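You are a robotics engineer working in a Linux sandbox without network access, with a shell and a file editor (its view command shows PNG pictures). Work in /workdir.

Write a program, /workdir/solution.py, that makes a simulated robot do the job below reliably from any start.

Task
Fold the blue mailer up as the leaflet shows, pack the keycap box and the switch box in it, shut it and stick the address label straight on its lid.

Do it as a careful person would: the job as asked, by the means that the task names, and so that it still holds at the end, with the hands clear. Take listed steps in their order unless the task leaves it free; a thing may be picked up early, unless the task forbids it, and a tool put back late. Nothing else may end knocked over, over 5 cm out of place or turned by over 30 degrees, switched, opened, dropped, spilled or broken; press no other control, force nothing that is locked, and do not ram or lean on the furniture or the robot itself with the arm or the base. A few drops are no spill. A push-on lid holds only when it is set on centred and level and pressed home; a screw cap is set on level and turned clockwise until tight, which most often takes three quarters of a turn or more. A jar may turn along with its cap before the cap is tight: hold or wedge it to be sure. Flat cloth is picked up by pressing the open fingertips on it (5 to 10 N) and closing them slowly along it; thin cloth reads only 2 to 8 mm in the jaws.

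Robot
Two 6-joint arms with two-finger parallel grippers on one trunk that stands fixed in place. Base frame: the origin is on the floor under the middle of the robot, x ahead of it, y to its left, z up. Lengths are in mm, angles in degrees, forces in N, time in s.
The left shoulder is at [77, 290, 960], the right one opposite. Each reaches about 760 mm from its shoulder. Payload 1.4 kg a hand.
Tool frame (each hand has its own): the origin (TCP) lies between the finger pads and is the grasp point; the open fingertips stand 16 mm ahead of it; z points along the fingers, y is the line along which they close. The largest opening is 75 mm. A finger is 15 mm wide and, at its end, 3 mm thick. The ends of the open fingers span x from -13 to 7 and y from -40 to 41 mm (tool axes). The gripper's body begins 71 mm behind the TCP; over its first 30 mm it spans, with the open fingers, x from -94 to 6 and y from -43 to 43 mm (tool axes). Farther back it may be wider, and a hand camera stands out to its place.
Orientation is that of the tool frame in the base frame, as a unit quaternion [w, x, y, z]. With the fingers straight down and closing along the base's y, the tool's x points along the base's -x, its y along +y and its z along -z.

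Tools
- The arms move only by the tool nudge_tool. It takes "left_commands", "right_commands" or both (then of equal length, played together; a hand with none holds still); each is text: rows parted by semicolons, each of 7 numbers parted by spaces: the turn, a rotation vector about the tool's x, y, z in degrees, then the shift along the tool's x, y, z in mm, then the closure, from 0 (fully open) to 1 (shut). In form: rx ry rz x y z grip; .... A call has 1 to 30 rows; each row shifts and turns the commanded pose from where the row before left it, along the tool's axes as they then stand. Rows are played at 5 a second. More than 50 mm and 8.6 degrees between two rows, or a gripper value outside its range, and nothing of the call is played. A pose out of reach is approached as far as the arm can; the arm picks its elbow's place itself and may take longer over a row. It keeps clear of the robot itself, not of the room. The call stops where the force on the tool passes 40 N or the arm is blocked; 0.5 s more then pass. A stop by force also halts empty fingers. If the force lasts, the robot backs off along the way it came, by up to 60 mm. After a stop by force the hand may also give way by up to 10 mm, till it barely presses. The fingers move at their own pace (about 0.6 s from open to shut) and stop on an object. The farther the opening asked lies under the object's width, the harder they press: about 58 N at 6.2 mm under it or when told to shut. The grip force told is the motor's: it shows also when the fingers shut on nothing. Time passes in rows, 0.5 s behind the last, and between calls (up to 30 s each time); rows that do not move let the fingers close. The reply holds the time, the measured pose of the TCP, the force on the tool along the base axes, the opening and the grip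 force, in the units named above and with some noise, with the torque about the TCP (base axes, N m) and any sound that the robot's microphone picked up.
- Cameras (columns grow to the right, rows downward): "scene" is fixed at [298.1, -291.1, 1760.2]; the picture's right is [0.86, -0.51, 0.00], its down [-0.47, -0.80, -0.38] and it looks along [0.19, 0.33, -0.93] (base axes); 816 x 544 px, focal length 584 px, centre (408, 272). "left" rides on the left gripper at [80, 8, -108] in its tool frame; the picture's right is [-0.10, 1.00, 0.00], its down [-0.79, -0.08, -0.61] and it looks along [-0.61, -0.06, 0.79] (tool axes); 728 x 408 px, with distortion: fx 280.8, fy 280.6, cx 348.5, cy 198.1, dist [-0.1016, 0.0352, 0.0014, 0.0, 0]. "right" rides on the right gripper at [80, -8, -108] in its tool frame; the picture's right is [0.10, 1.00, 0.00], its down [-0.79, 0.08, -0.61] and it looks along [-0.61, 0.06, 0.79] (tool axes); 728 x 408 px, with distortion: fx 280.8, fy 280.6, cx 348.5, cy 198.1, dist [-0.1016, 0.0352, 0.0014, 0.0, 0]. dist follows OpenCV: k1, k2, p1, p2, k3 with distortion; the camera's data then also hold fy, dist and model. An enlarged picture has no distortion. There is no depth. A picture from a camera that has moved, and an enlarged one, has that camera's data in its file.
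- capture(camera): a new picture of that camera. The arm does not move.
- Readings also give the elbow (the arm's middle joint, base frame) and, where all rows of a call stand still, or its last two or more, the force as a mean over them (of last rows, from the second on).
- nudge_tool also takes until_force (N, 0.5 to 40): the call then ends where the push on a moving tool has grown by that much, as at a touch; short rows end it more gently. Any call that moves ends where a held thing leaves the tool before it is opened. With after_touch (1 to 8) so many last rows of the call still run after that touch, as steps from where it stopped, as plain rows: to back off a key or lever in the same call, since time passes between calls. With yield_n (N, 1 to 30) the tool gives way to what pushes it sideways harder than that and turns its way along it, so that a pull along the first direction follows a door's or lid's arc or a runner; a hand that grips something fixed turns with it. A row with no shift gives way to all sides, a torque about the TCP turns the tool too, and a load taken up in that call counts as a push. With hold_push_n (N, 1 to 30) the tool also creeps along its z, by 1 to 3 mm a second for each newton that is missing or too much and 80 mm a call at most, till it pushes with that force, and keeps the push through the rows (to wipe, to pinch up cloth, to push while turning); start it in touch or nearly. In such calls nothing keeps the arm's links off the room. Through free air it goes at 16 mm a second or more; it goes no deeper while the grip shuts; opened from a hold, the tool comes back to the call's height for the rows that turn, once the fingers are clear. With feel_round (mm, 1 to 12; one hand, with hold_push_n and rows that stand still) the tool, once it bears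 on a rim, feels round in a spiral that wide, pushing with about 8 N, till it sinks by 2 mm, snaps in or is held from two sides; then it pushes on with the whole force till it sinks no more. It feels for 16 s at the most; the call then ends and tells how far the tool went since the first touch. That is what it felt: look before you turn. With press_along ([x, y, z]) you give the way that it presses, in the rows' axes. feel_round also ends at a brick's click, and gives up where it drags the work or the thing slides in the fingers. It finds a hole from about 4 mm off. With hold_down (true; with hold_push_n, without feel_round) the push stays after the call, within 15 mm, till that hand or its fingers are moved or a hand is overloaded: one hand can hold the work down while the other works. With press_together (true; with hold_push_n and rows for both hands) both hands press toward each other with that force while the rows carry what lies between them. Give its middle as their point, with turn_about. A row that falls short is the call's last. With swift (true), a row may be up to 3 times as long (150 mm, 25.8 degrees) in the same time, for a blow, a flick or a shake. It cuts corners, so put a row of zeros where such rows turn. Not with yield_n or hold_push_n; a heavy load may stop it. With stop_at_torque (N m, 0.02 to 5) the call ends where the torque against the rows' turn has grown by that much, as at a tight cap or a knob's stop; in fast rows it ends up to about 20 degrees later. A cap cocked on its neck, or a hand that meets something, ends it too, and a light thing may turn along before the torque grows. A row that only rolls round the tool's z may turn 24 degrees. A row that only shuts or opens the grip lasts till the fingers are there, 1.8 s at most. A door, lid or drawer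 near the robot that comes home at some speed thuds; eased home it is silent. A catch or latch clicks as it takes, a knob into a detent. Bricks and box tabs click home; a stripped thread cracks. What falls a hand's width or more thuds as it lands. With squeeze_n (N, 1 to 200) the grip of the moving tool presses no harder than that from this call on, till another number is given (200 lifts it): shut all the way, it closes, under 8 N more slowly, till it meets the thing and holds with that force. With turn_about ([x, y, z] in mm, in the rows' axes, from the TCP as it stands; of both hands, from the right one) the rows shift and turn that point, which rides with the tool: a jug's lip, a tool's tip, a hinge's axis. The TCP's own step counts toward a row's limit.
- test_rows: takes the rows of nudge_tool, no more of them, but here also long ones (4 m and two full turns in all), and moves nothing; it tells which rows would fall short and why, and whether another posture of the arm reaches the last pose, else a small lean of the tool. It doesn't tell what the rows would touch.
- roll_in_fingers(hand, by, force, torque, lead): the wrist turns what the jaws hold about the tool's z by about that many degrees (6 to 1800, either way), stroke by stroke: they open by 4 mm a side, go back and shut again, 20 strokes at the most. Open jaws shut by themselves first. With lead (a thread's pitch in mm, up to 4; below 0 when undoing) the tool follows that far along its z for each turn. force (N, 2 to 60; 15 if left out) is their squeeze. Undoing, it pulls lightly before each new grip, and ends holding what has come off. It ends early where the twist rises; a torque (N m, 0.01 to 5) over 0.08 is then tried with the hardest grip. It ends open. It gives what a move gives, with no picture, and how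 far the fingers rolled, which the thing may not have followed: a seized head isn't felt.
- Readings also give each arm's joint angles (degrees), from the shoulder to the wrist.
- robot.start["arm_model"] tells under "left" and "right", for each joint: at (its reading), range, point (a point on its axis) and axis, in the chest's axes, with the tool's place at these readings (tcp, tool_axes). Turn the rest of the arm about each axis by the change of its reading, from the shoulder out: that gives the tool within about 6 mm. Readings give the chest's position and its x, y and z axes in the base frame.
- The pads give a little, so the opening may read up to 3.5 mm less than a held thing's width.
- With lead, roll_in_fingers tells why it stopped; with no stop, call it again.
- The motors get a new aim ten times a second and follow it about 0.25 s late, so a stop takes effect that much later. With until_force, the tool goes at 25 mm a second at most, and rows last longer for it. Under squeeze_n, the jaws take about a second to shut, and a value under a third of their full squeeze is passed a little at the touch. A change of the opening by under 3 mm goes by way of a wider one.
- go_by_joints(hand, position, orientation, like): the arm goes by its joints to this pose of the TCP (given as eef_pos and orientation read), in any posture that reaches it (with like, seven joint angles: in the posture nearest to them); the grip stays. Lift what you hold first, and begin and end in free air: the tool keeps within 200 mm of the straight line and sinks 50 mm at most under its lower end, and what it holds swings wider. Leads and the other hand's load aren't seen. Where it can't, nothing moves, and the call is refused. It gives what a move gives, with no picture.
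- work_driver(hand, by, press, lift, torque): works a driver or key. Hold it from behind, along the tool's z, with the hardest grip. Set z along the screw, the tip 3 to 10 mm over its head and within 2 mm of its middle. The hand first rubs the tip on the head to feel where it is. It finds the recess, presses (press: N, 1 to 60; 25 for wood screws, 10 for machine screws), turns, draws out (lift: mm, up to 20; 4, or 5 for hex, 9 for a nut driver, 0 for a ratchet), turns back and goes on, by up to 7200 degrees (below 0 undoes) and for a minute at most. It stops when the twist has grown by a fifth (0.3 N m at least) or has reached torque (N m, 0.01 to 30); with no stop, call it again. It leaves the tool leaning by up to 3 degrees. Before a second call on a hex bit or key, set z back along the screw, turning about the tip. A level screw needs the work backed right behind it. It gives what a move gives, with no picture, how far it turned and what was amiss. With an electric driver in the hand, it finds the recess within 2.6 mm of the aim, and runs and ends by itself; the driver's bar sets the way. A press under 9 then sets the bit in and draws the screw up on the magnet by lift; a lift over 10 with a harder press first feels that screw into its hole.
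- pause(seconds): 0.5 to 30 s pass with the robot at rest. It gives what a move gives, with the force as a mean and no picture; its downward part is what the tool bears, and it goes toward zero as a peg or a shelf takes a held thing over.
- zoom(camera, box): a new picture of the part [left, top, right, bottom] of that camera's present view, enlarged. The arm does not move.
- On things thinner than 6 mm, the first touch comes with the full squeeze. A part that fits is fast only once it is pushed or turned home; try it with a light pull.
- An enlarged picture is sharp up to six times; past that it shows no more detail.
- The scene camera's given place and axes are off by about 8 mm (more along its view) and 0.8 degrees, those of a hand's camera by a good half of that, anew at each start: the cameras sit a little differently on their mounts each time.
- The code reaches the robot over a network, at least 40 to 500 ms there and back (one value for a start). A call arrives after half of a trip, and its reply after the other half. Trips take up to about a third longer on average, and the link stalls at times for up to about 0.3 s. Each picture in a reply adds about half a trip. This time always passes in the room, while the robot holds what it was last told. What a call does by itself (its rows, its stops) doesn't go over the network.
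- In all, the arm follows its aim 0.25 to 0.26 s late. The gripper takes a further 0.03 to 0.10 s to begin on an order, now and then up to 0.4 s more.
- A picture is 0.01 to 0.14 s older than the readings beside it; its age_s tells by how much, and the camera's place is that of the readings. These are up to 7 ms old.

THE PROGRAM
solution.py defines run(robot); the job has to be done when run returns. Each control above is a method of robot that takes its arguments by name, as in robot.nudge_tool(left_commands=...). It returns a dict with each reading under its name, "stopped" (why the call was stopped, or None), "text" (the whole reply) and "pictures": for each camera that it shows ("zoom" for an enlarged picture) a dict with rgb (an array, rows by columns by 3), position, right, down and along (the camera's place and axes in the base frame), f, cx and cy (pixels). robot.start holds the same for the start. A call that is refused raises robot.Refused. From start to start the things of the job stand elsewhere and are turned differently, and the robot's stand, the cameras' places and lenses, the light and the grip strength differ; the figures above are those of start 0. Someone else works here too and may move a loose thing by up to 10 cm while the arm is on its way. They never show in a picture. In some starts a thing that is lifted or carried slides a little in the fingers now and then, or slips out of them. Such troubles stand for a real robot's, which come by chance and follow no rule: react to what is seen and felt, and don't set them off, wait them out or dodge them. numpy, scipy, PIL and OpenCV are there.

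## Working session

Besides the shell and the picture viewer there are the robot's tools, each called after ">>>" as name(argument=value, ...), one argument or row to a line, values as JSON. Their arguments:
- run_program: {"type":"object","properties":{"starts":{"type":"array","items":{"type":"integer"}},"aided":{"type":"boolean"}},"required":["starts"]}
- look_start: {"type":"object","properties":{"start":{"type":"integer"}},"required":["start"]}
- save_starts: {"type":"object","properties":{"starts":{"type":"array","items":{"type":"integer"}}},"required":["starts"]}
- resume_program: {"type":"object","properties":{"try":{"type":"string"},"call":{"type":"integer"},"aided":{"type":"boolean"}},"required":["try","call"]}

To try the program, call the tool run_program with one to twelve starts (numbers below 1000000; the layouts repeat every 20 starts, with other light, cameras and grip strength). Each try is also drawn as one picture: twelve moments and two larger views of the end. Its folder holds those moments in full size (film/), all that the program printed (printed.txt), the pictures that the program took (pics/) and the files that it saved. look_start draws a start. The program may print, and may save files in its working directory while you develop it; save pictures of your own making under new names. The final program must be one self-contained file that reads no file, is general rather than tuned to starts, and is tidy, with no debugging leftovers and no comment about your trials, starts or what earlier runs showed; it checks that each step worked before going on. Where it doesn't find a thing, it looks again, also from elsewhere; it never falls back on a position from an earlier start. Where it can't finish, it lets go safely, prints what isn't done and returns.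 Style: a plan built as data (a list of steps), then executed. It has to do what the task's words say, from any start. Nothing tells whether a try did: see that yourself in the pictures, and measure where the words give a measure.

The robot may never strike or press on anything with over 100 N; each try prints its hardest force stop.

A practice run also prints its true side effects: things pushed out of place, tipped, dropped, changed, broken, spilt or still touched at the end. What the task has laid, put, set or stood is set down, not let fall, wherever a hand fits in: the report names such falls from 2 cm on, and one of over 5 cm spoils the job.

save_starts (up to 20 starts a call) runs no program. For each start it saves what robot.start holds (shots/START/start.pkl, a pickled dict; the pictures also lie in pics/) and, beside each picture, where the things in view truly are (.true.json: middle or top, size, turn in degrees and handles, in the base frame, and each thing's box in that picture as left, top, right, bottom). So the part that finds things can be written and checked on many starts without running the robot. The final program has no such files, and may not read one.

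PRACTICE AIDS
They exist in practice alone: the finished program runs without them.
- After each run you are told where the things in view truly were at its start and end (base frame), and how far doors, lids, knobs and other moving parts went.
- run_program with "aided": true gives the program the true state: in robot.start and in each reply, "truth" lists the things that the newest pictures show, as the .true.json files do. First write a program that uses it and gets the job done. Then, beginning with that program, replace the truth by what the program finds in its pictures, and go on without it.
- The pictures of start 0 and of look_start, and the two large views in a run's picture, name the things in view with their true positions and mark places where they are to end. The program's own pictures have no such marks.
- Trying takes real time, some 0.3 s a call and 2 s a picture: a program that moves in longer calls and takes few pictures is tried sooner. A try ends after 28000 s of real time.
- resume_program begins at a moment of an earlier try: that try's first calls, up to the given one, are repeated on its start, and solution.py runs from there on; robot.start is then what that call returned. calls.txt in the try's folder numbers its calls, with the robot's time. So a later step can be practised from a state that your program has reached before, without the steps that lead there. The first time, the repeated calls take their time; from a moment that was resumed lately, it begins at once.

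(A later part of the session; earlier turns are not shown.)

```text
truly, parts that move: blue mailer right inner wall turns from 90 (shut) to 0 (open) degrees: -0 at the start, -0 to 111.5 on the way, 91.1 at the end; blue mailer left outer wall turns from 90 (shut) to 0 (open) degrees: -0 at the start, -0.1 to 91.5 on the way, 89.6 at the end; blue mailer left wall top turns from 90 (shut) to 0 (open) degrees: -0 at the start, -0.1 to 83.3 on the way, 79.8 at the end; blue mailer right wall top turns from 90 (shut) to 0 (open) degrees: -0 at the start, -0 to 88.3 on the way, 88.2 at the end; blue mailer left inner wall turns from 90 (shut) to 0 (open) degrees: -0 at the start, -0 to 110.4 on the way, 99.4 at the end; blue mailer right outer wall turns from 90 (shut) to 0 (open) degrees: -0 at the start, -2.5 to 90.5 on the way, 89.5 at the end; blue mailer left back ear turns from 90 (shut) to 0 (open) degrees: 0 at the start, -1.1 to 143.3 on the way, 89.4 at the end; blue mailer left front ear turns from 90 (shut) to 0 (open) degrees: -0 at the start, -9 to 162.7 on the way, 89.4 at the end

start 67: the program ran to its end; ended at 907 s after 491 calls; force stops 0; side effects: none; picture: runs/133_start67/film.png
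truly, at the start (base frame, mm): blue mailer middle [344.0, 116.0, 741.0], turned -94.0 degrees; keycap box middle [550.0, 369.0, 748.0], turned 58.0 degrees; blue mailer inside top [348.0, 115.0, 743.0], turned -94.0 degrees; switch box middle [297.0, -141.0, 748.0], turned 44.0 degrees; address label middle [437.0, -99.0, 815.0], turned -118.0 degrees; blue mailer right inner wall middle [333.0, -56.0, 741.0], turned to -0.0 degrees (shut 90.0, open 0.0); blue mailer left wall top middle [353.0, 256.0, 741.0], turned to -0.0 degrees (shut 90.0, open 0.0); blue mailer left outer wall middle [351.0, 224.0, 741.0], turned to -0.0 degrees (shut 90.0, open 0.0); blue mailer left front ear middle [273.0, 219.0, 741.0], turned to -0.0 degrees (shut 90.0, open 0.0); blue mailer right wall top middle [335.0, -25.0, 741.0], turned to -0.0 degrees (shut 90.0, open 0.0); blue mailer left inner wall middle [355.0, 287.0, 741.0], turned to -0.0 degrees (shut 90.0, open 0.0); blue mailer right outer wall middle [337.0, 7.0, 741.0], turned to -0.0 degrees (shut 90.0, open 0.0); label feeder middle [475.0, -119.0, 777.0], turned -118.0 degrees; blue mailer right front ear middle [261.0, 22.0, 741.0], turned to -0.0 degrees (shut 90.0, open 0.0); blue mailer left back ear middle [428.0, 209.0, 741.0], turned to 0.0 degrees (shut 90.0, open 0.0); blue mailer right back ear middle [415.0, 12.0, 741.0], turned to 0.0 degrees (shut 90.0, open 0.0)
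truly, at the end (base frame, mm): blue mailer middle [378.0, 69.0, 741.0], turned -65.0 degrees; address label middle [389.0, 56.0, 798.0], turned -65.0 degrees; red plug middle [293.0, 464.0, 748.0], turned 90.0 degrees; blue plug middle [341.0, 464.0, 748.0], turned 90.0 degrees; chip heat sink middle [445.0, -395.0, 748.0], turned -90.0 degrees; processor middle [445.0, -465.0, 757.0], turned -90.0 degrees; yellow plug middle [245.0, 488.0, 748.0], turned 90.0 degrees; processor rest middle [445.0, -465.0, 747.0], turned -90.0 degrees; green plug middle [197.0, 488.0, 748.0], turned 90.0 degrees; blue mailer left wall top middle [346.0, 139.0, 799.0], turned to 79.4 degrees (shut 90.0, open 0.0); blue mailer left outer wall middle [344.0, 142.0, 770.0], turned to 89.6 degrees (shut 90.0, open 0.0); blue mailer left inner wall middle [347.0, 136.0, 772.0], turned to 99.7 degrees (shut 90.0, open 0.0); blue mailer left lid wing middle [351.0, 131.0, 776.0], turned to 93.3 degrees (shut 90.0, open 0.0); processor cooler middle [555.0, -465.0, 761.0], turned -90.0 degrees; cooler fan middle [555.0, -375.0, 747.0], turned -90.0 degrees; blue mailer left front ear middle [320.0, 127.0, 769.0], turned to 89.4 degrees (shut 90.0, open 0.0)
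truly, parts that move: blue mailer right inner wall turns from 90 (shut) to 0 (open) degrees: -0 at the start, -0 to 110.4 on the way, 90.8 at the end; blue mailer left wall top turns from 90 (shut) to 0 (open) degrees: -0 at the start, -0 to 87.1 on the way, 79.4 at the end; blue mailer left outer wall turns from 90 (shut) to 0 (open) degrees: -0 at the start, -0 to 91.5 on the way, 89.6 at the end; blue mailer left front ear turns from 90 (shut) to 0 (open) degrees: -0 at the start, -27.9 to 161.6 on the way, 89.4 at the end; blue mailer right wall top turns from 90 (shut) to 0 (open) degrees: -0 at the start, -0 to 97.1 on the way, 88.5 at the end; blue mailer left inner wall turns from 90 (shut) to 0 (open) degrees: -0 at the start, -0 to 109.9 on the way, 99.7 at the end; blue mailer right outer wall turns from 90 (shut) to 0 (open) degrees: -0 at the start, -0.1 to 90.5 on the way, 89.5 at the end; blue mailer right front ear turns from 90 (shut) to 0 (open) degrees: -0 at the start, -27.9 to 162 on the way, 89.4 at the end

start 77: the program ran to its end; ended at 1095 s after 568 calls; force stops 0; side effects: none; picture: runs/133_start77/film.png
truly, at the start (base frame, mm): blue mailer middle [391.0, -27.0, 741.0], turned -98.0 degrees; keycap box middle [557.0, 157.0, 748.0], turned 163.0 degrees; blue mailer inside top [395.0, -27.0, 743.0], turned -98.0 degrees; switch box middle [278.0, -253.0, 748.0], turned 6.0 degrees; address label middle [465.0, -260.0, 815.0], turned -75.0 degrees; blue mailer left front ear middle [328.0, 82.0, 741.0], turned to -0.0 degrees (shut 90.0, open 0.0); blue mailer left outer wall middle [406.0, 81.0, 741.0], turned to -0.0 degrees (shut 90.0, open 0.0); blue mailer left wall top middle [410.0, 113.0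, 741.0], turned to -0.0 degrees (shut 90.0, open 0.0); blue mailer front wall middle [313.0, -16.0, 741.0], turned to 0.0 degrees (shut 90.0, open 0.0); blue mailer right inner wall middle [368.0, -197.0, 741.0], turned to -0.0 degrees (shut 90.0, open 0.0); blue mailer left inner wall middle [414.0, 144.0, 741.0], turned to -0.0 degrees (shut 90.0, open 0.0); blue mailer right wall top middle [373.0, -166.0, 741.0], turned to -0.0 degrees (shut 90.0, open 0.0); blue mailer right outer wall middle [377.0, -135.0, 741.0], turned to -0.0 degrees (shut 90.0, open 0.0); blue mailer right front ear middle [301.0, -114.0, 741.0], turned to -0.0 degrees (shut 90.0, open 0.0); blue mailer left back ear middle [481.0, 61.0, 741.0], turned to 0.0 degrees (shut 90.0, open 0.0); label feeder middle [506.0, -248.0, 777.0], turned -75.0 degrees
truly, at the end (base frame, mm): blue mailer middle [427.0, 66.0, 741.0], turned -64.0 degrees; address label middle [434.0, 47.0, 798.0], turned -66.0 degrees; chip heat sink middle [495.0, -495.0, 748.0], turned -90.0 degrees; label feeder middle [506.0, -248.0, 777.0], turned -75.0 degrees; processor middle [495.0, -565.0, 757.0], turned -90.0 degrees; processor rest middle [495.0, -565.0, 747.0], turned -90.0 degrees; yellow plug middle [295.0, 388.0, 748.0], turned 90.0 degrees; cooler fan middle [605.0, -475.0, 747.0], turned -90.0 degrees; processor cooler middle [605.0, -565.0, 761.0], turned -90.0 degrees; red plug middle [343.0, 364.0, 748.0], turned 90.0 degrees
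truly, parts that move: blue mailer left front ear turns from 90 (shut) to 0 (open) degrees: -0 at the start, -14.3 to 163.7 on the way, 89.4 at the end; blue mailer left outer wall turns from 90 (shut) to 0 (open) degrees: -0 at the start, -0 to 92 on the way, 89.6 at the end; blue mailer left wall top turns from 90 (shut) to 0 (open) degrees: -0 at the start, -0 to 89.7 on the way, 81.6 at the end; blue mailer front wall turns from 90 (shut) to 0 (open) degrees: 0 at the start, 0 to 141.7 on the way, 91.3 at the end; blue mailer right inner wall turns from 90 (shut) to 0 (open) degrees: -0 at the start, -0 to 110.7 on the way, 94.6 at the end; blue mailer left inner wall turns from 90 (shut) to 0 (open) degrees: -0 at the start, -0 to 109.8 on the way, 97.6 at the end; blue mailer right wall top turns from 90 (shut) to 0 (open) degrees: -0 at the start, -0 to 97.4 on the way, 84.7 at the end; blue mailer right outer wall turns from 90 (shut) to 0 (open) degrees: -0 at the start, -0.1 to 90.5 on the way, 89.5 at the end

start 11: the program ran to its end; ended at 1228 s after 557 calls; force stops 0; side effects: none; picture: runs/133_start11/film.png
truly, at the start (base frame, mm): blue mailer middle [367.0, 11.0, 741.0], turned -82.0 degrees; keycap box middle [489.0, 293.0, 748.0], turned -103.0 degrees; blue mailer inside top [371.0, 11.0, 743.0], turned -82.0 degrees; switch box middle [364.0, -211.0, 750.0], turned 130.0 degrees; address label middle [470.0, -178.0, 815.0], turned -93.0 degrees; blue mailer right inner wall middle [390.0, -160.0, 741.0], turned to -0.0 degrees (shut 90.0, open 0.0); blue mailer right wall top middle [386.0, -129.0, 742.0], turned to -0.0 degrees (shut 90.0, open 0.0); blue mailer right outer wall middle [382.0, -97.0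, 742.0], turned to 0.0 degrees (shut 90.0, open 0.0); blue mailer right front ear middle [304.0, -98.0, 741.0], turned to -0.0 degrees (shut 90.0, open 0.0); label feeder middle [513.0, -180.0, 777.0], turned -93.0 degrees; blue mailer left front ear middle [278.0, 99.0, 741.0], turned to -0.0 degrees (shut 90.0, open 0.0); blue mailer left outer wall middle [353.0, 119.0, 741.0], turned to -0.0 degrees (shut 90.0, open 0.0); blue mailer right back ear middle [457.0, -77.0, 741.0], turned to 0.0 degrees (shut 90.0, open 0.0); blue mailer left wall top middle [349.0, 150.0, 741.0], turned to 0.0 degrees (shut 90.0, open 0.0); blue mailer left inner wall middle [345.0, 181.0, 741.0], turned to 0.0 degrees (shut 90.0, open 0.0); blue mailer left back ear middle [431.0, 119.0, 741.0], turned to 0.0 degrees (shut 90.0, open 0.0)
truly, at the end (base frame, mm): blue mailer middle [427.0, 77.0, 741.0], turned -71.0 degrees; address label middle [439.0, 63.0, 798.0], turned -72.0 degrees; red plug middle [343.0, 414.0, 748.0], turned 90.0 degrees; yellow plug middle [295.0, 438.0, 748.0], turned 90.0 degrees; green plug middle [247.0, 438.0, 748.0], turned 90.0 degrees; blue plug middle [391.0, 414.0, 748.0], turned 90.0 degrees; chip heat sink middle [495.0, -445.0, 748.0], turned -90.0 degrees; blue mailer left wall top middle [401.0, 150.0, 799.0], turned to 84.1 degrees (shut 90.0, open 0.0); processor middle [495.0, -515.0, 757.0], turned -90.0 degrees; processor rest middle [495.0, -515.0, 747.0], turned -90.0 degrees; blue mailer left outer wall middle [400.0, 153.0, 770.0], turned to 89.5 degrees (shut 90.0, open 0.0); blue mailer left front ear middle [372.0, 140.0, 770.0], turned to 89.4 degrees (shut 90.0, open 0.0); blue mailer left inner wall middle [402.0, 146.0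, 772.0], turned to 95.1 degrees (shut 90.0, open 0.0); blue mailer left lid wing middle [405.0, 141.0, 776.0], turned to 94.6 degrees (shut 90.0, open 0.0); label feeder middle [513.0, -180.0, 777.0], turned -93.0 degrees; cooler fan middle [605.0, -425.0, 747.0], turned -90.0 degrees
truly, parts that move: blue mailer right inner wall turns from 90 (shut) to 0 (open) degrees: -0 at the start, -0 to 112.1 on the way, 96.8 at the end; blue mailer right wall top turns from 90 (shut) to 0 (open) degrees: -0 at the start, -0.1 to 87 on the way, 82.4 at the end; blue mailer right outer wall turns from 90 (shut) to 0 (open) degrees: 0 at the start, -5.7 to 90.8 on the way, 89.5 at the end; blue mailer right front ear turns from 90 (shut) to 0 (open) degrees: -0 at the start, -18.6 to 163.5 on the way, 89.4 at the end; blue mailer left front ear turns from 90 (shut) to 0 (open) degrees: -0 at the start, -18.6 to 163.7 on the way, 89.4 at the end; blue mailer left outer wall turns from 90 (shut) to 0 (open) degrees: -0 at the start, -0 to 91.2 on the way, 89.5 at the end; blue mailer right back ear turns from 90 (shut) to 0 (open) degrees: 0 at the start, -9.3 to 163.4 on the way, 89.5 at the end; blue mailer left wall top turns from 90 (shut) to 0 (open) degrees: 0 at the start, -0.4 to 85.7 on the way, 84.1 at the end

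start 14: the program ran to its end; ended at 997 s after 524 calls; force stops 0; side effects: none; picture: runs/133_start14/film.png
truly, at the start (base frame, mm): blue mailer middle [282.0, 89.0, 741.0], turned -100.0 degrees; keycap box middle [431.0, 308.0, 748.0], turned 47.0 degrees; blue mailer inside top [286.0, 88.0, 743.0], turned -100.0 degrees; switch box middle [290.0, -191.0, 748.0], turned -15.0 degrees; address label middle [412.0, -159.0, 815.0], turned -85.0 degrees; blue mailer left outer wall middle [301.0, 196.0, 741.0], turned to -0.0 degrees (shut 90.0, open 0.0); blue mailer left back ear middle [376.0, 172.0, 741.0], turned to 0.0 degrees (shut 90.0, open 0.0); blue mailer left wall top middle [307.0, 227.0, 741.0], turned to -0.0 degrees (shut 90.0, open 0.0); blue mailer back wall middle [360.0, 74.0, 741.0], turned to -0.0 degrees (shut 90.0, open 0.0); blue mailer left front ear middle [223.0, 200.0, 741.0], turned to -0.0 degrees (shut 90.0, open 0.0); blue mailer right inner wall middle [251.0, -81.0, 741.0], turned to -0.0 degrees (shut 90.0, open 0.0); label feeder middle [455.0, -155.0, 777.0], turned -85.0 degrees; blue mailer front wall middle [204.0, 103.0, 741.0], turned to 0.0 degrees (shut 90.0, open 0.0); blue mailer left inner wall middle [313.0, 258.0, 741.0], turned to -0.0 degrees (shut 90.0, open 0.0); blue mailer right wall top middle [257.0, -50.0, 741.0], turned to -0.0 degrees (shut 90.0, open 0.0); blue mailer right back ear middle [340.0, -23.0, 741.0], turned to 0.0 degrees (shut 90.0, open 0.0)
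truly, at the end (base frame, mm): blue mailer middle [421.0, 62.0, 741.0], turned -66.0 degrees; address label middle [434.0, 46.0, 798.0], turned -66.0 degrees; red plug middle [293.0, 414.0, 748.0], turned 90.0 degrees; blue plug middle [341.0, 414.0, 748.0], turned 90.0 degrees; yellow plug middle [245.0, 438.0, 748.0], turned 90.0 degrees; green plug middle [197.0, 438.0, 748.0], turned 90.0 degrees; chip heat sink middle [445.0, -445.0, 748.0], turned -90.0 degrees; processor middle [445.0, -515.0, 757.0], turned -90.0 degrees; processor rest middle [445.0, -515.0, 747.0], turned -90.0 degrees; blue mailer left wall top middle [389.0, 133.0, 799.0], turned to 79.7 degrees (shut 90.0, open 0.0); blue mailer left outer wall middle [388.0, 136.0, 770.0], turned to 89.6 degrees (shut 90.0, open 0.0); blue mailer left inner wall middle [391.0, 129.0, 772.0], turned to 99.5 degrees (shut 90.0, open 0.0); blue mailer left lid wing middle [394.0, 124.0, 776.0], turned to 94.5 degrees (shut 90.0, open 0.0); blue mailer left front ear middle [363.0, 121.0, 769.0], turned to 89.4 degrees (shut 90.0, open 0.0); cooler fan middle [555.0, -425.0, 747.0], turned -90.0 degrees; label feeder middle [455.0, -155.0, 777.0], turned -85.0 degrees
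truly, parts that move: blue mailer left outer wall turns from 90 (shut) to 0 (open) degrees: -0 at the start, -0 to 92.2 on the way, 89.6 at the end; blue mailer left back ear turns from 90 (shut) to 0 (open) degrees: 0 at the start, -1.2 to 149.5 on the way, 89.4 at the end; blue mailer left wall top turns from 90 (shut) to 0 (open) degrees: -0 at the start, -0 to 84.7 on the way, 79.7 at the end; blue mailer back wall turns from 90 (shut) to 0 (open) degrees: -0 at the start, -0.1 to 138.4 on the way, 91.3 at the end; blue mailer left front ear turns from 90 (shut) to 0 (open) degrees: -0 at the start, -9.7 to 163.4 on the way, 89.4 at the end; blue mailer right inner wall turns from 90 (shut) to 0 (open) degrees: -0 at the start, -0 to 110.5 on the way, 95.6 at the end; blue mailer front wall turns from 90 (shut) to 0 (open) degrees: 0 at the start, 0 to 139.5 on the way, 89 at the end; blue mailer left inner wall turns from 90 (shut) to 0 (open) degrees: -0 at the start, -0 to 110.6 on the way, 99.5 at the end

start 50: the program ran to its end; ended at 1105 s after 546 calls; force stops 0; side effects: none; picture: runs/133_start50/film.png
truly, at the start (base frame, mm): blue mailer middle [302.0, 50.0, 741.0], turned -88.0 degrees; keycap box middle [575.0, 260.0, 748.0], turned -105.0 degrees; blue mailer inside top [306.0, 50.0, 743.0], turned -88.0 degrees; switch box middle [386.0, -183.0, 748.0], turned -41.0 degrees; address label middle [466.0, -133.0, 815.0], turned -86.0 degrees; blue mailer right inner wall middle [307.0, -121.0, 741.0], turned to -0.0 degrees (shut 90.0, open 0.0); blue mailer right wall top middle [306.0, -90.0, 741.0], turned to -0.0 degrees (shut 90.0, open 0.0); blue mailer left back ear middle [377.0, 151.0, 741.0],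 turned to 0.0 degrees (shut 90.0, open 0.0); blue mailer right outer wall middle [305.0, -59.0, 741.0], turned to -0.0 degrees (shut 90.0, open 0.0); blue mailer left inner wall middle [297.0, 222.0, 741.0], turned to -0.0 degrees (shut 90.0, open 0.0); blue mailer left wall top middle [298.0, 191.0, 741.0], turned to -0.0 degrees (shut 90.0, open 0.0); blue mailer left outer wall middle [299.0, 159.0, 741.0], turned to -0.0 degrees (shut 90.0, open 0.0); blue mailer right back ear middle [383.0, -46.0, 741.0], turned to 0.0 degrees (shut 90.0, open 0.0); blue mailer right front ear middle [228.0, -51.0, 741.0], turned to -0.0 degrees (shut 90.0, open 0.0); blue mailer left lid wing middle [456.0, 145.0, 741.0], turned to 0.0 degrees (shut 90.0, open 0.0); blue mailer back wall middle [381.0, 53.0, 741.0], turned to -0.0 degrees (shut 90.0, open 0.0)
truly, at the end (base frame, mm): blue mailer middle [428.0, 73.0, 741.0], turned -70.0 degrees; address label middle [438.0, 57.0, 798.0], turned -71.0 degrees; red plug middle [343.0, 464.0, 748.0], turned 90.0 degrees; yellow plug middle [295.0, 488.0, 748.0], turned 90.0 degrees; blue plug middle [391.0, 464.0, 748.0], turned 90.0 degrees; green plug middle [247.0, 488.0, 748.0], turned 90.0 degrees; processor middle [495.0, -465.0, 757.0], turned -90.0 degrees; chip heat sink middle [495.0, -395.0, 748.0], turned -90.0 degrees; processor rest middle [495.0, -465.0, 747.0], turned -90.0 degrees; blue mailer left wall top middle [402.0, 145.0, 799.0], turned to 82.5 degrees (shut 90.0, open 0.0); blue mailer left outer wall middle [401.0, 149.0, 770.0], turned to 89.6 degrees (shut 90.0, open 0.0); blue mailer left inner wall middle [403.0, 142.0, 772.0], turned to 96.7 degrees (shut 90.0, open 0.0); blue mailer left front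 ear middle [375.0, 136.0, 769.0], turned to 89.4 degrees (shut 90.0, open 0.0); blue mailer left lid wing middle [407.0, 136.0, 776.0], turned to 96.8 degrees (shut 90.0, open 0.0); processor cooler middle [605.0, -465.0, 761.0], turned -90.0 degrees; blue mailer lid middle [428.0, 73.0, 796.0], turned to 91.6 degrees (shut 90.0, open 0.0)
truly, parts that move: blue mailer right inner wall turns from 90 (shut) to 0 (open) degrees: -0 at the start, -0 to 111.9 on the way, 94.6 at the end; blue mailer right wall top turns from 90 (shut) to 0 (open) degrees: -0 at the start, -0 to 95.6 on the way, 84.6 at the end; blue mailer left back ear turns from 90 (shut) to 0 (open) degrees: 0 at the start, -1.3 to 154.2 on the way, 89.4 at the end; blue mailer right outer wall turns from 90 (shut) to 0 (open) degrees: -0 at the start, -0.6 to 90.4 on the way, 89.5 at the end; blue mailer left inner wall turns from 90 (shut) to 0 (open) degrees: -0 at the start, -0 to 110.2 on the way, 96.7 at the end; blue mailer left wall top turns from 90 (shut) to 0 (open) degrees: -0 at the start, -0 to 90.4 on the way, 82.5 at the end; blue mailer left outer wall turns from 90 (shut) to 0 (open) degrees: -0 at the start, -0 to 91.6 on the way, 89.6 at the end; blue mailer right back ear turns from 90 (shut) to 0 (open) degrees: 0 at the start, -4.4 to 146.5 on the way, 89.4 at the end

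start 46: the program ran to its end; ended at 818 s after 448 calls; force stops 0; side effects: none; picture: runs/133_start46/film.png
truly, at the start (base frame, mm): blue mailer middle [301.0, 111.0, 741.0], turned -69.0 degrees; keycap box middle [584.0, 268.0, 748.0], turned 54.0 degrees; blue mailer inside top [305.0, 112.0, 743.0], turned -69.0 degrees; switch box middle [441.0, -108.0, 748.0], turned -34.0 degrees; address label middle [535.0, -74.0, 815.0], turned -88.0 degrees; blue mailer left back ear middle [337.0, 231.0, 741.0], turned to 0.0 degrees (shut 90.0, open 0.0); blue mailer back wall middle [375.0, 139.0, 741.0], turned to -0.0 degrees (shut 90.0, open 0.0); blue mailer left outer wall middle [261.0, 212.0, 741.0], turned to -0.0 degrees (shut 90.0, open 0.0); blue mailer left lid wing middle [414.0, 251.0, 741.0], turned to 0.0 degrees (shut 90.0, open 0.0); blue mailer lid middle [447.0, 168.0, 741.0], turned to -0.0 degrees (shut 90.0, open 0.0); blue mailer left wall top middle [250.0, 242.0, 741.0], turned to -0.0 degrees (shut 90.0, open 0.0); blue mailer left inner wall middle [239.0, 271.0, 741.0], turned to -0.0 degrees (shut 90.0, open 0.0); blue mailer left front ear middle [193.0, 175.0, 741.0], turned to -0.0 degrees (shut 90.0, open 0.0); blue mailer right back ear middle [409.0, 47.0, 741.0], turned to 0.0 degrees (shut 90.0, open 0.0); blue mailer front wall middle [228.0, 82.0, 741.0], turned to 0.0 degrees (shut 90.0, open 0.0); blue mailer tuck flap middle [515.0, 194.0, 741.0], turned to -0.0 degrees (shut 90.0, open 0.0)
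truly, at the end (base frame, mm): blue mailer middle [381.0, 95.0, 741.0], turned -55.0 degrees; address label middle [390.0, 85.0, 798.0], turned -55.0 degrees; red plug middle [343.0, 514.0, 748.0], turned 90.0 degrees; yellow plug middle [295.0, 538.0, 748.0], turned 90.0 degrees; blue plug middle [391.0, 514.0, 748.0], turned 90.0 degrees; green plug middle [247.0, 538.0, 748.0], turned 90.0 degrees; blue mailer left wall top middle [337.0, 159.0, 799.0], turned to 86.1 degrees (shut 90.0, open 0.0); blue mailer left outer wall middle [335.0, 162.0, 770.0], turned to 89.5 degrees (shut 90.0, open 0.0); blue mailer left inner wall middle [339.0, 156.0, 771.0], turned to 93.2 degrees (shut 90.0, open 0.0); blue mailer left lid wing middle [344.0, 151.0, 776.0], turned to 94.4 degrees (shut 90.0, open 0.0); processor middle [495.0, -415.0, 757.0], turned -90.0 degrees; blue mailer left front ear middle [313.0, 142.0, 770.0], turned to 89.4 degrees (shut 90.0, open 0.0); processor rest middle [495.0, -415.0, 747.0], turned -90.0 degrees; chip heat sink middle [495.0, -345.0, 748.0], turned -90.0 degrees; blue mailer lid middle [381.0, 95.0, 796.0], turned to 91.3 degrees (shut 90.0, open 0.0); blue mailer back wall middle [422.0, 123.0, 770.0], turned to 91.3 degrees (shut 90.0, open 0.0)
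truly, parts that move: blue mailer left back ear turns from 90 (shut) to 0 (open) degrees: 0 at the start, -1 to 158.3 on the way, 89.4 at the end; blue mailer back wall turns from 90 (shut) to 0 (open) degrees: -0 at the start, -0.1 to 138 on the way, 91.3 at the end; blue mailer left outer wall turns from 90 (shut) to 0 (open) degrees: -0 at the start, -0 to 91.2 on the way, 89.5 at the end; blue mailer left lid wing turns from 90 (shut) to 0 (open) degrees: 0 at the start, -0.7 to 168.1 on the way, 94.4 at the end; blue mailer lid turns from 90 (shut) to 0 (open) degrees: -0 at the start, -2.5 to 91.5 on the way, 91.3 at the end; blue mailer left wall top turns from 90 (shut) to 0 (open) degrees: -0 at the start, -0.2 to 95.4 on the way, 86.1 at the end; blue mailer left inner wall turns from 90 (shut) to 0 (open) degrees: -0 at the start, -0.1 to 110.1 on the way, 93.2 at the end; blue mailer left front ear turns from 90 (shut) to 0 (open) degrees: -0 at the start, -22.7 to 162.2 on the way, 89.4 at the end
```

```bash
cd /workdir && B=133 W=230 ./sum
```

```text
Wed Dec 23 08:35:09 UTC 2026
133_start11: ## 22 DONE call 557 t 1226.1 cpu 137
      TROUBLE 17 Trouble("the mailer can't be made out") ['fold_wing:self.confirm(other, [wing], 84, 120, "th', 'confirm:self.inspect(side, scans)', 'inspect:raise Trouble("the mailer can\'t be made ']
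      TROUBLE 17 Trouble("the mailer can't be made out") ['fold_wing:return self.confirm(other, [wing], 84, 1', 'confirm:self.inspect(side, scans)', 'inspect:raise Trouble("the mailer can\'t be made ']
133_start14: ## 22 DONE call 524 t 996.5 cpu 122
      ! 305 ['heard: click', 'stopped in row 7 (right hand): the arm was blocked; the commanded pose is now the measured one']
133_start46: ## 22 DONE call 448 t 817.9 cpu 102
133_start50: ## 22 DONE call 546 t 1103.8 cpu 124
      TROUBLE 13 Trouble("the keycap box isn't where it was") ['pack:self.pick_box(name, side, frame, lean)', 'pick_box:self.approach_box(name, side, aim.but(45', 'approach_box:raise Trouble(f"the {name} isn\'t where i']
      TROUBLE 13 Trouble("the keycap box isn't where it was") ['pack:self.pick_box(name, side, frame, lean)', 'pick_box:self.approach_box(name, side, aim.but(45', 'approach_box:raise Trouble(f"the {name} isn\'t where i']
      TROUBLE 17 Trouble('the wing sprang back') ['fold_wing:self.confirm(other, [wing], 84, 120, "th', 'confirm:raise Trouble(complaint)']
133_start61: ## 14 pack the switch box call 371 t 779.3 cpu 90
      TROUBLE 11 Trouble("the side's tab didn't click home") ['fold_side:self.press_home(side)', 'press_home:raise Trouble("the side\'s tab didn\'t cli']
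      TROUBLE 14 Trouble("the switch box can't be gripped") ['pack:side, frame, lean = self.grip_for(name, ', 'grip_for:raise Trouble(f"the {name} can\'t be grip']
      TROUBLE 14 Trouble("the switch box can't be gripped") ['pack:side, frame, lean = self.grip_for(name, ', 'grip_for:raise Trouble(f"the {name} can\'t be grip']
      TROUBLE 14 Trouble("the switch box can't be gripped") ['pack:side, frame, lean = self.grip_for(name, ', 'grip_for:raise Trouble(f"the {name} can\'t be grip']
      TROUBLE 14 Trouble("the switch box can't be gripped") ['pack:side, frame, lean = self.grip_for(name, ', 'grip_for:raise Trouble(f"the {name} can\'t be grip']
      TROUBLE 14 Trouble("the switch box can't be gripped") ['pack:side, frame, lean = self.grip_for(name, ', 'grip_for:raise Trouble(f"the {name} can\'t be grip']
      TROUBLE 14 Trouble("the switch box can't be gripped") ['pack:side, frame, lean = self.grip_for(name, ', 'grip_for:raise Trouble(f"the {name} can\'t be grip']
      TROUBLE 14 Trouble("the switch box can't be gripped") ['pack:side, frame, lean = self.grip_for(name, ', 'grip_for:raise Trouble(f"the {name} can\'t be grip']
      TROUBLE 14 Trouble("the switch box can't be gripped") ['pack:side, frame, lean = self.grip_for(name, ', 'grip_for:raise Trouble(f"the {name} can\'t be grip']
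133_start62: ## 22 DONE call 608 t 1090.8 cpu 164
      TROUBLE 4 NoRoom() ['bend_flap:tilt, x, side = self.choose(work, tilts,', "ch2:def ch2(b,*a,**k): r=ch(b,*a,**k);say(' ", 'choose:raise NoRoom']
      TROUBLE 13 Trouble("the keycap box isn't where it was") ['pack:self.pick_box(name, side, frame, lean)', 'pick_box:self.approach_box(name, side, aim.but(45', 'approach_box:raise Trouble(f"the {name} isn\'t where i']
      ! 382 ["right hand out of reach, approached as far as the arm can: row 4 (row 4: the arm would meet the robot's body; short by 16.0 mm and 1.0 degrees)"]
      TROUBLE 14 Stopped('the right arm was stopped (out of reach)') ['pack:side, frame, lean = self.grip_for(name, ', 'grip_for:self.slide_box(name, lambda sites: rooms', 'slide_box:self.close_on(hold)']
      ! 395 ["right hand out of reach, approached as far as the arm can: row 4 (row 4: the arm would meet the robot's body; short by 16.0 mm and 1.0 degrees)"]
      TROUBLE 14 Stopped('the right arm was stopped (out of reach)') ['pack:side, frame, lean = self.grip_for(name, ', 'grip_for:self.slide_box(name, lambda sites: rooms', 'slide_box:self.close_on(hold)']
      TROUBLE 18 Trouble("the mailer can't be made out") ['shut:self.confirm(side, ["left wing", "right ', 'confirm:self.inspect(side, scans)', 'inspect:raise Trouble("the mailer can\'t be made ']
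133_start67: ## 22 DONE call 491 t 906.4 cpu 113
133_start68: ## 22 DONE call 629 t 1051.8 cpu 155
      ! 91 ['stopped in row 27 (left hand): the arm was blocked; the commanded pose is now the measured one']
      ! 97 ['stopped in row 7 (left hand): the force on the tool passed its limit at 40 N (the readings are from after the stop); the commanded pose is now the measured one']
      TROUBLE 6 Stopped('the left arm was stopped (stopped in row 7 (left hand): the force on the tool passed its limit at 40 N (the readings are from after the stop); the commanded pose is now the measured one)') ['bend_flap:self.strok
      ! 111 ['stopped in row 27 (left hand): the arm was blocked; the commanded pose is now the measured one']
      ! 118 ['stopped in row 27 (left hand): the arm was blocked (hand on something outside); the commanded pose is now the measured one']
      ! 125 ['stopped in row 27 (left hand): the arm was blocked (hand on something outside); the commanded pose is now the measured one']
      TROUBLE 7 NoRoom() ['lift_lid:side = self.lead_lid(0, 7, 2)', 'lead_lid:self.bring([], tuck_hold(side, self.beli', 'bring:self.shift(work, site.place)']
      TROUBLE 10 Trouble('an ear sprang back') ['fold_ears:self.confirm(other, [f"{side} {wall} ear', 'confirm:raise Trouble(complaint)']
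      ! 328 ['stopped in row 8 (left hand): the force on the tool passed its limit at 40 N (the readings are from after the stop); the commanded pose is now the measured one']
      TROUBLE 11 Stopped('the left arm was stopped (stopped in row 8 (left hand): the force on the tool passed its limit at 40 N (the readings are from after the stop); the commanded pose is now the measured one)') ['fold_side:self.stro
      TROUBLE 11 NoRoom() ['fold_side:self.bring(work(lean), lid_hold(other, l', 'bring:self.carry(hold.side, work)', 'carry:raise NoRoom']
      ! 373 ['stopped in row 7 (left hand): the force on the tool passed its limit at 40 N (the readings are from after the stop); the commanded pose is now the measured one']
      TROUBLE 11 Stopped('the left arm was stopped (stopped in row 7 (left hand): the force on the tool passed its limit at 40 N (the readings are from after the stop); the commanded pose is now the measured one)') ['fold_side:self.stro
133_start69: ## 21 press the label on call 530 t 1115.6 cpu 134
      TROUBLE 16 Trouble('the flap caught on something') ['fold_wing:self.lead(side, sweep, 70)', 'lead:raise Trouble("the flap caught on someth']
      TROUBLE 21 Trouble("the label doesn't lie straight on the lid") ['press_label:raise Trouble("the label doesn\'t lie str']
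      TROUBLE 21 Trouble("the label doesn't lie straight on the lid") ['press_label:raise Trouble("the label doesn\'t lie str']
      TROUBLE 21 Trouble("the label doesn't lie straight on the lid") ['press_label:raise Trouble("the label doesn\'t lie str']
      ! 603 ['stopped in row 5 (left hand): the force on the tool passed its limit at 40 N (the readings are from after the stop); the commanded pose is now the measured one']
      TROUBLE 21 Stopped('the left arm was stopped (stopped in row 5 (left hand): the force on the tool passed its limit at 40 N (the readings are from after the stop); the commanded pose is now the measured one)') ['press_label:self.ta
      TROUBLE 21 Trouble("the label doesn't lie straight on the lid") ['press_label:raise Trouble("the label doesn\'t lie str']
      TROUBLE 21 Trouble("the label doesn't lie straight on the lid") ['press_label:raise Trouble("the label doesn\'t lie str']
      TROUBLE 21 Trouble("the label doesn't lie straight on the lid") ['press_label:raise Trouble("the label doesn\'t lie str']
      TROUBLE 21 Trouble("the label doesn't lie straight on the lid") ['press_label:raise Trouble("the label doesn\'t lie str']
133_start75: ## 22 DONE call 627 t 1192.9 cpu 175
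      TROUBLE 4 NoRoom() ['bend_flap:tilt, x, side = self.choose(work, tilts,', "ch2:def ch2(b,*a,**k): r=ch(b,*a,**k);say(' ", 'choose:raise NoRoom']
      TROUBLE 5 NoRoom() ['raise_front:camera = self.push_front() if self.angle', 'push_front:self.bring(work(stance, lean, side), bra', 'bring:self.shift(work, site.place)']
      TROUBLE 5 NoRoom() ['raise_front:camera = self.push_front() if self.angle', 'push_front:self.bring(work(stance, lean, side), bra', 'bring:self.shift(work, site.place)']
      ! 234 ['right hand out of reach, approached as far as the arm can: row 11 (row 11: the arm would meet the other arm; short by 27.0 mm and 3.0 degrees)']
      TROUBLE 5 Stopped('the right arm was stopped (out of reach)') ['raise_front:camera = self.push_front() if self.angle', 'push_front:self.approach(side, way)', 'approach:self.reach(side, aims)']
      ! 418 ['heard: click', 'stopped in row 7 (right hand): the arm was blocked; the commanded pose is now the measured one']
      TROUBLE 16 Trouble('the flap caught on something') ['fold_wing:self.lead(side, sweep, 70)', 'lead:raise Trouble("the flap caught on someth']
133_start77: ## 22 DONE call 568 t 1094.1 cpu 128
      TROUBLE 6 NoRoom() ['bend_flap:self.bring(work(tilt, x, side))', 'bring:self.shift(work, site.place)', 'shift:return move(handle, work)']
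      TROUBLE 11 Trouble("the mailer isn't where it was") ['fold_side:self.bring(work(lean), lid_hold(other, l', 'bring:self.take_hold(hold)', 'take_hold:self.approach(hold.side, hold.way)']
      TROUBLE 13 Trouble("the keycap box isn't where it was") ['pack:self.pick_box(name, side, frame, lean)', 'pick_box:self.approach_box(name, side, aim.but(45', 'approach_box:raise Trouble(f"the {name} isn\'t where i']
133_start79: ## 22 DONE call 531 t 942.8 cpu 125
      ! 301 ['heard: click', 'stopped in row 6 (right hand): the arm was blocked; the commanded pose is now the measured one']
      TROUBLE 13 Trouble("the keycap box isn't where it was") ['pack:self.pick_box(name, side, frame, lean)', 'pick_box:self.approach_box(name, side, aim.but(45', 'approach_box:raise Trouble(f"the {name} isn\'t where i']
```

```bash
cd /workdir && for d in runs/133_*; do echo -n "$d "; grep "     label" $d/log.txt | tail -1 | cut -c1-200; echo; done | grep -v '^$'; B=133 W=180 ./show 13 61 | head -60
```

```text
runs/133_start11      label  {'centre': [439.0, 63.0, 798.0], 'yaw': -72.0, 'tilt': 3} rel 17,7,57 -1.0 {'lid': 91, 'tuck': 88, 'front': 86}
runs/133_start14      label  {'centre': [434.0, 46.0, 798.0], 'yaw': -66.0, 'tilt': 3} rel 20,5,57 0.0 {'front': 89}
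runs/133_start46      label  {'centre': [390.0, 85.0, 798.0], 'yaw': -55.0, 'tilt': 3} rel 13,2,57 0.0 {'lid': 91, 'tuck': 88, 'front': 88}
runs/133_start50      label  {'centre': [438.0, 57.0, 798.0], 'yaw': -71.0, 'tilt': 3} rel 18,4,57 -1.0 {'lid': 92, 'front': 89}
runs/133_start61 
runs/133_start62      label  {'centre': [402.0, 65.0, 798.0], 'yaw': -64.0, 'tilt': 3} rel 24,-4,57 0.0 {'front': 87}
runs/133_start67      label  {'centre': [389.0, 56.0, 798.0], 'yaw': -65.0, 'tilt': 3} rel 16,4,57 0.0 {'front': 89}
runs/133_start68      label  {'centre': [395.0, 69.0, 797.0], 'yaw': -65.0, 'tilt': 3} rel 18,0,56 0.0 {'lid': 100, 'tuck': 79, 'front': 89}
runs/133_start69 
runs/133_start75      label  {'centre': [391.0, 28.0, 798.0], 'yaw': -55.0, 'tilt': 3} rel 17,-1,57 0.0 {'front': 89}
runs/133_start77      label  {'centre': [434.0, 47.0, 798.0], 'yaw': -66.0, 'tilt': 3} rel 20,-2,57 -2.0 {}
runs/133_start79      label  {'centre': [410.0, 46.0, 798.0], 'yaw': -61.0, 'tilt': 3} rel 13,2,57 0.0 {'front': 86}
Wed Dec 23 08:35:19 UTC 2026
=== runs/133_start61
## 13 pack the keycap box call 341 t 723.9 cpu 83
  345 r 142-7 289,248,-68 err -8,2,-0 back=90/86 lid=-6/1 RT=83/88 RI=96/91
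     right pinch 350 aim 42,-53,30 is 42,-52,29 lag [ 0.   0.3 -0.6  0.  -0.2 -0. ] w 2.5 F -1,0,-0
   site 365,100,-91 16
  353 s 134-4 367,105,-89 err -5,4,1 front=82/86 back=90/86 lid=-3/1 tuck=6 RT=83/88 RI=96/91
     left pinch 362 aim 0,-10,6 is -0,-11,6 lag [-0.  -0.2 -0.5  0.5 -0.   0.1] w 55.7 F 5,-0,-2
     left pinch 363 aim 0,-10,6 is -1,-10,6 lag [ 0.1 -0.2 -0.6  0.5  0.1  0.2] w 45.0 F -2,-0,0
  366 l 119-7 367,105,-89 err -5,4,1 front=85/86 back=90/86 lid=-3/1 RT=83/88
  370 l 180-6 363,110,-91 err -7,4,1 lid=-5/1 RT=83/88 RI=96/91
## 14 pack the switch box call 371 t 779.3 cpu 90
TROUBLE 14 Trouble("the switch box can't be gripped") ['pack:side, frame, lean = self.grip_for(name, ', 'grip_for:raise Trouble(f"the {name} can\'t be grip']
  377 s 176-15 364,111,-91 err -6,5,1 front=81/85
TROUBLE 14 Trouble("the switch box can't be gripped") ['pack:side, frame, lean = self.grip_for(name, ', 'grip_for:raise Trouble(f"the {name} can\'t be grip']
  383 s 174-15 364,111,-91 err -6,5,1 front=81/85
TROUBLE 14 Trouble("the switch box can't be gripped") ['pack:side, frame, lean = self.grip_for(name, ', 'grip_for:raise Trouble(f"the {name} can\'t be grip']
  389 s 175-15 364,111,-91 err -6,5,1 front=81/85
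TROUBLE 14 Trouble("the switch box can't be gripped") ['pack:side, frame, lean = self.grip_for(name, ', 'grip_for:raise Trouble(f"the {name} can\'t be grip']
  395 s 174-15 364,111,-91 err -6,5,1 front=81/85
TROUBLE 14 Trouble("the switch box can't be gripped") ['pack:side, frame, lean = self.grip_for(name, ', 'grip_for:raise Trouble(f"the {name} can\'t be grip']
  401 s 175-15 363,111,-91 err -7,5,1 front=81/85
TROUBLE 14 Trouble("the switch box can't be gripped") ['pack:side, frame, lean = self.grip_for(name, ', 'grip_for:raise Trouble(f"the {name} can\'t be grip']
  407 s 175-15 363,111,-91 err -7,5,1 front=81/85
TROUBLE 14 Trouble("the switch box can't be gripped") ['pack:side, frame, lean = self.grip_for(name, ', 'grip_for:raise Trouble(f"the {name} can\'t be grip']
  413 s 175-15 363,111,-91 err -7,5,1 front=81/85
TROUBLE 14 Trouble("the switch box can't be gripped") ['pack:side, frame, lean = self.grip_for(name, ', 'grip_for:raise Trouble(f"the {name} can\'t be grip']
  416 peek failed 363,111,-91 err -7,5,1 front=81/85
```

```bash
cd /workdir && cat src/strokes.py
```

```text
# ---------------------------------------------------------------- strokes, in the frame of the thing worked on
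# They are written for the right hand and the mailer's right half; hand() mirrors them for the left ones.

LABEL_PLACE = (20.0, 6.0)
LID_TOP = 58.0
LID_LEANS = (57, -48)
TUCK_LEANS = (57, -48, 30, -20)
PIN_STANCES = ((110, 0, 40), (90, 15, 40), (130, 10, 35))


def mirrored(side, v):
    return np.multiply(v, (-SIGN[side], 1, 1))


def hand(side, point, stance, opening=0.0, finger=0, force=(0, 0, 0)):
    """The aim that puts a fingertip (+1, -1, or 0 for the middle between them) on a point.

    stance: where the camera points (0 to the front, 90 outward), the tilt toward finger +1, the lean toward the camera.
    """
    azimuth, tilt, lean = stance
    camera, across, up = np.array([[sin(azimuth), -cos(azimuth), 0], [cos(azimuth), sin(azimuth), 0], [0, 0, 1]])
    tilted, closing = up * cos(tilt) + across * sin(tilt), across * cos(tilt) - up * sin(tilt)
    x, z = mirrored(side, [camera * cos(lean) - tilted * sin(lean), -tilted * cos(lean) - camera * sin(lean)])
    R = np.c_[x, np.cross(z, x), z]
    return Aim(pose(R, mirrored(side, point - closing * finger * opening / 2) - R @ TIP), opening, mirrored(side, force))


def from_side(side, point, tilt, lean, opening=0.0, finger=0):
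    """An aim with the hand leaning out to its side. Its camera is below the fingers or, with a lean below 0, above them."""
    s = np.sign(lean)
    return hand(side, point, (90 * s, tilt * s, lean), opening, finger * s)


def on(panel, u, v, angles, off=0.0):
    """Where a point of the flat blank comes to lie; off is its distance from the panel's middle, toward the outer face."""
    return apply(panel_poses(angles)[panel], (u, v, -off))


class Hold:
    """A way to hold the mailer: the hand comes to an aim from an offset, and presses with a force or else grips.

    bends: the angles that the grip gives to creases.
    """

    def __init__(self, side, aim, outside, force=0.0, brace=0.0, bends=()):
        self.side, self.aim, self.outside, self.force, self.bends = side, aim, mirrored(side, outside), force, dict(bends)
        self.way = [aim.but(self.outside), aim.but(force=(0, -brace, -force))]


def floor_hold(side):
    return Hold(side, hand(side, (10, 5, 1.5), (90, 0, 0), 70), (0, 0, 62), 6)


def braced_hold(side, stance):
    return Hold(side, hand(side, (60, 22, 2.5), stance), (0, 0, 50), 13, 3)


def flap_hold(side, stance):
    return Hold(side, hand(side, (122, -6, 2.5), stance), (0, 0, 50), 12)


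def wall_hold(side):
    return Hold(side, wall_grip(side, 86, 40), (25, -8, 50), bends={"front": 86})


def lid_hold(side, lean, angles):
    return Hold(side, lid_grip(side, lean, angles["back"], angles["lid"], 40), (75, 5, 30))


def tuck_hold(side, angles):
    upright = 90 - angles["back"] - angles["lid"]
    tilt = np.clip(upright - angles["tuck"], -35, 0)
    return Hold(side, hand(side, on("tuck", -25, 213, angles), (90, tilt, 3), 60), 62 * np.array([0, sin(tilt + 8), cos(tilt + 8)]),
                bends={"tuck": upright - tilt})


def tuck_end_hold(side, lean, angles):
    slope = angles["lid"] + angles["tuck"]
    return Hold(side, tuck_grip(side, lean, angles["lid"], angles["tuck"], 36), (50, -20 * sin(slope), 20 * cos(slope)))


def top_hold(side, x=0.0, y=2.0, opening=70.0, force=8.0):
    return Hold(side, hand(side, mirrored(side, (x, y, LID_TOP - 1)), (0, 0, 10), opening), (0, 0, 28), force)


def nip(side, flap, x, tilt, opening=0.0):
    """One fingertip presses on the card behind a flap's crease, the other is beyond its edge; the hand tilts about the first."""
    inward = {"front": 1, "tuck": -1}[flap]
    point = (x, PANELS[flap][1][1] + 16 * inward, 1.5)
    return hand(side, point, (90, inward * tilt, 0), opening or 62, inward).but(opening=opening, force=-14 * Z)


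def nip_landing(side, flap, x, slant=-5.0):
    """The slant brings the outer fingertip down on the table first, so that it meets the whole of the flap's edge."""
    down = nip(side, flap, x, slant, JAWS)
    return [down.but(z * Z) for z in (55, 9, 4)] + [down, down]


def nip_levering(side, flap, x, slant, tilt):
    return [nip(side, flap, x, t) for t in [*np.arange(slant, tilt, 2.0)] + [tilt] * 4]


def front_push(side, lean, now):
    """One finger comes down before the front wall's raised edge and pushes it up and over."""
    def at_edge(angle, force=(0, 0, 0), gap=0.0, up=0.0):
        height = 56.6 * sin(angle) - min(56.6 * sin(now), 14)
        return hand(side, (-22, -50.5 - 56.6 * cos(angle) - gap, height + 5 * sin(lean) + up), (90, -9, lean), JAWS, -1, force)

    way = [at_edge(now, gap=10, up=45), at_edge(now, gap=10)] + [at_edge(now, (0, 3.5, 0))] * 2
    way += [at_edge(angle, (0, 4, 0.5)) for angle in np.linspace(now, max(now, 60), 4)]
    return way + [hand(side, on("front", -22, -94 - 5 * sin(lean), {"front": angle}, 1.5), (90, tilt, lean), opening, -1, (0, *force))
                  for angle, tilt, opening, force in ((80, -9, 50, (3.6, 1)), (95, -9, 36, (3.7, 0)), (115, -15, 24, (3.5, -1.3)),
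                                                      (135, -21, 24, (3.2, -2.5)), (155, -24, 24, (3.5, -4)))]


def lid_arc(side, lean):
    """The jaws hold the tuck flap's foot and lead it round the back wall's crease, pulling the lid straight."""
    way = []
    for angle, tilt, pull in ((0, 18, 0), (10, 18, 0), (25, 18, 0), (45, 18, 0), (60, 18, 0.5), (75, 18, 0.5), (92, 18, 0.5),
                              (105, 18, 1), (120, 28, 1), (130, 33, 1.2), (140, 37, 1.5), (150, 40, 1.5)):
        outward, onward = np.array([[0, cos(angle), sin(angle)], [0, -sin(angle), cos(angle)]])
        point = (-25, 50.5 - 8 * sin(tilt), 8 * cos(tilt)) + 154.2 * outward
        way.append(hand(side, point, (90, -tilt, lean), force=(pull * outward + onward) * (angle > 0)))
    return way


def wall_grip(side, front, opening=0.0):
    return hand(side, on("front", 42, -80.5, {"front": front}), (90, front - 90, 30), opening)


def lid_grip(side, lean, back, lid=0.0, opening=0.0):
    return from_side(side, on("lid", 56, 160, {"back": back, "lid": lid}), 90 - back - lid, lean, opening)


def tuck_grip(side, lean, lid, tuck, opening=0.0):
    return from_side(side, on("tuck", 48, 229, {"back": 90, "lid": lid, "tuck": tuck}), -lid - tuck, lean, opening)


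def side_grip(side, height, opening=0.0, force=0.0):
    return hand(side, (76.5, 16, height), (0, 0, 47), opening, 0, (0, 0, -force))


def side_lifted(side, angle=10.0):
    """The pose of the mailer that lifts the flap on one side."""
    return pose(p=(0, 0, 3)) @ hinge((80.25 * SIGN[side], 0, 0), (0, SIGN[side], 0), angle)


def ear_sweep(side, wall, angle):
    """A fingertip's way round an ear's crease, from outside."""
    ear, way = f"right {wall} ear", []
    for turn in (-25, 0, 25, 50, 75, 100, 125, 158):
        share = max(turn, 0) / 158
        if wall == "back":
            v, angles, stance = 65, {wall: np.interp(turn, (0, 25, 125, 158), (angle, 82, 78, 66))}, (0, 48 + 10 * share, 30 + 5 * share)
        else:
            v, angles, stance = -65, {wall: angle}, (0, 48 + 4 * share, 20 - 8 * share)
        point, inward = (on(ear, 109, v, {**angles, ear: turn}, off) for off in (4, 3))
        way.append(hand(side, point, stance, force=1.2 * (turn > 0) * (inward - point)))
    return [way[0].but(mirrored(side, (35, 0, 30)))] + way


def under_flap(side):
    return [hand(side, apply(side_lifted("right"), (x, -5, z)), (0, 52, 20)) for x, z in ((222, -8), (215, -27), (178, -24), (178, -10))]


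def flap_roll(side, bent=False):
    """One fingertip leads the flap up, over the ears and down inside, while the other comes to back the outer wall.

    A flap that has been rolled before stands half up and is bent over already.
    """
    states = ((53, 95, 37, 54), (53, 100, 36, 50), (72, 100, 30, 47)) if bent else (
        (40, 0, 52, 0), (60, 0, 48, 0), (78, 0, 42, 0), (90, 0, 40, 10), (90, 25, 36, 30), (90, 50, 32, 42), (90, 75, 28, None))
    way = []
    for outer, over, tilt, span in states + ((90, 100, 24, None), (90, 125, 18, None), (90, 150, 10, None), (90, 170, 3, None)):
        top = min(0.7 * over, 90)
        point = on("right inner", 179, -8, {"right outer": outer, "right top": top, "right inner": over - top}, 2.5)
        span = (82.5 - point[0]) / cos(tilt) if span is None else span
        way.append(hand(side, point, (0, tilt, 15 + outer / 4), span, -1))
    return way + [side_grip(side, 21, 22).but(mirrored(side, (-4, 0, -3)))]


def wing_sweep(side, lean, lid):
    way = [from_side(side, on("lid", u, 155, {"back": 90, "lid": lid}, -ahead), -lid, lean + 5, 48, -1)
           for u, ahead in ((102, -14), (102, 4), (97, 24), (84, 34), (67, 33), (52, 26), (45, 18))]
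    return [way[0].but(mirrored(side, (35, 0, 10)))] + way


def wing_grip(side, lean, lid):
    return from_side(side, on("lid", 44, 155, {"back": 90, "lid": lid}, 2), -lid, lean + 5, 9, 1)


def wing_exit(side, lean, lid):
    return [wing_grip(side, lean, lid).but(mirrored(side, shift), opening) for shift, opening in (((0, -9, 0), 34), ((20, -20, 0), 66), ((60, -20, 15), 66))]


def tuck_sweep(side, lid, now=0.0):
    way = [hand(side, on("tuck", 15, 241.7, {"back": 90, "lid": lid, "tuck": tuck}, 2.5), (90, 10 - lid + tuck / 5, 25), 56, -1,
                -2.0 * (tuck > now) * np.array([0, cos(lid + tuck), sin(lid + tuck)]))
           for tuck in [now - 22] + [angle for angle in (15, 45, 75, 100) if angle > now]]
    return [way[0].but(40 * Z)] + way + [over_tuck(side, lid, 120, 2)]


def on_lid(side, lid, tilt, opening, force=0.0):
    return hand(side, on("lid", 15, 167.7, {"back": 90, "lid": lid}, 1.5), (90, tilt, 25), opening, 1, (0, 0, -force))


def over_tuck(side, lid, tuck, force):
    """One fingertip on the lid and the other on the tuck flap, which they keep bent."""
    angles = {"tuck": tuck}
    return on_lid(side, lid, 90 - lid - tuck / 2, np.linalg.norm(on("tuck", 0, 241.7, angles, 1.5) - on("lid", 0, 167.7, angles, 1.5)), force)


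def lid_closing(side, now):
    return ([over_tuck(side, lid, 120, 3.5) for lid in (25, 38, 50, 60, 70) if lid > now + 5]
            + [on_lid(side, *state) for state in ((71, -20, 48, 3.5), (74, 0, 58, 3), (90, 10, 70, 3), (92, 10, 70, 6))])


def front_squaring(side):
    """One fingertip stays on the shut lid while the other pushes the front wall upright."""
    return [on_lid(side, 92, -20, opening, 6) for opening in (70, 40, 40)]


def squaring_hold(side):
    return Hold(side, front_squaring(side)[0], (0, -8, 50), 6)


def box_press(side, stance, y):
    return Hold(side, hand(side, (0, y, 14.5), stance, 16), (0, 0, 35), 6)


def box_grip(side, lean, opening=0.0):
    return hand(side, (0, lean - 37, 6), (0, 0, lean), opening)


def box_picking(side, lean):
    return [box_grip(side, lean, 70).but(z * Z) for z in (45, 0)]


def box_lowering(side, lean, size, half):
    """The box comes in over the front wall, touches the upright lid, and goes down along it."""
    x, y = mirrored(half, 48 - np.divide(size, 2))[:2]
    place = box_grip(side, lean).but((x, y + 1, 2))
    return [place.but((0, -15, 80)), place.but((0, 4, 68)), place.but((0, 0, 52)), place.but((0, 0, 4)), place.but(force=(0, 0, -4))]


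def label_grip(side, stance, y, z, opening=0.0):
    """The lower fingertip at a point under the label's middle line."""
    return hand(side, (0, y, z), stance, opening, -1)


def label_scoop(side, stance):
    return [label_grip(side, stance, *state) for state in ((-50, 35, 40), (-52, -13, 40), (-24, -16, 40), (-24, 0, 26))]


def label_laying(side, lean):
    """The hanging label's far end touches the lid first; then the jaws swing down about it."""
    way = [label_grip(side, (90, -50, lean), LABEL[1] / 2 - 70 * cos(slope), LID_TOP + 1 + 70 * sin(slope)) for slope in np.linspace(45, 13, 4)]
    return [aim.but((*LABEL_PLACE, 0)) for aim in [way[0].but((0, 0, 25))] + way]


def label_hold(side, stance):
    return Hold(side, hand(side, (5, 11, LID_TOP - 0.5), stance, 18).but((*LABEL_PLACE, 0)), (10, 0, 30), 5)
```

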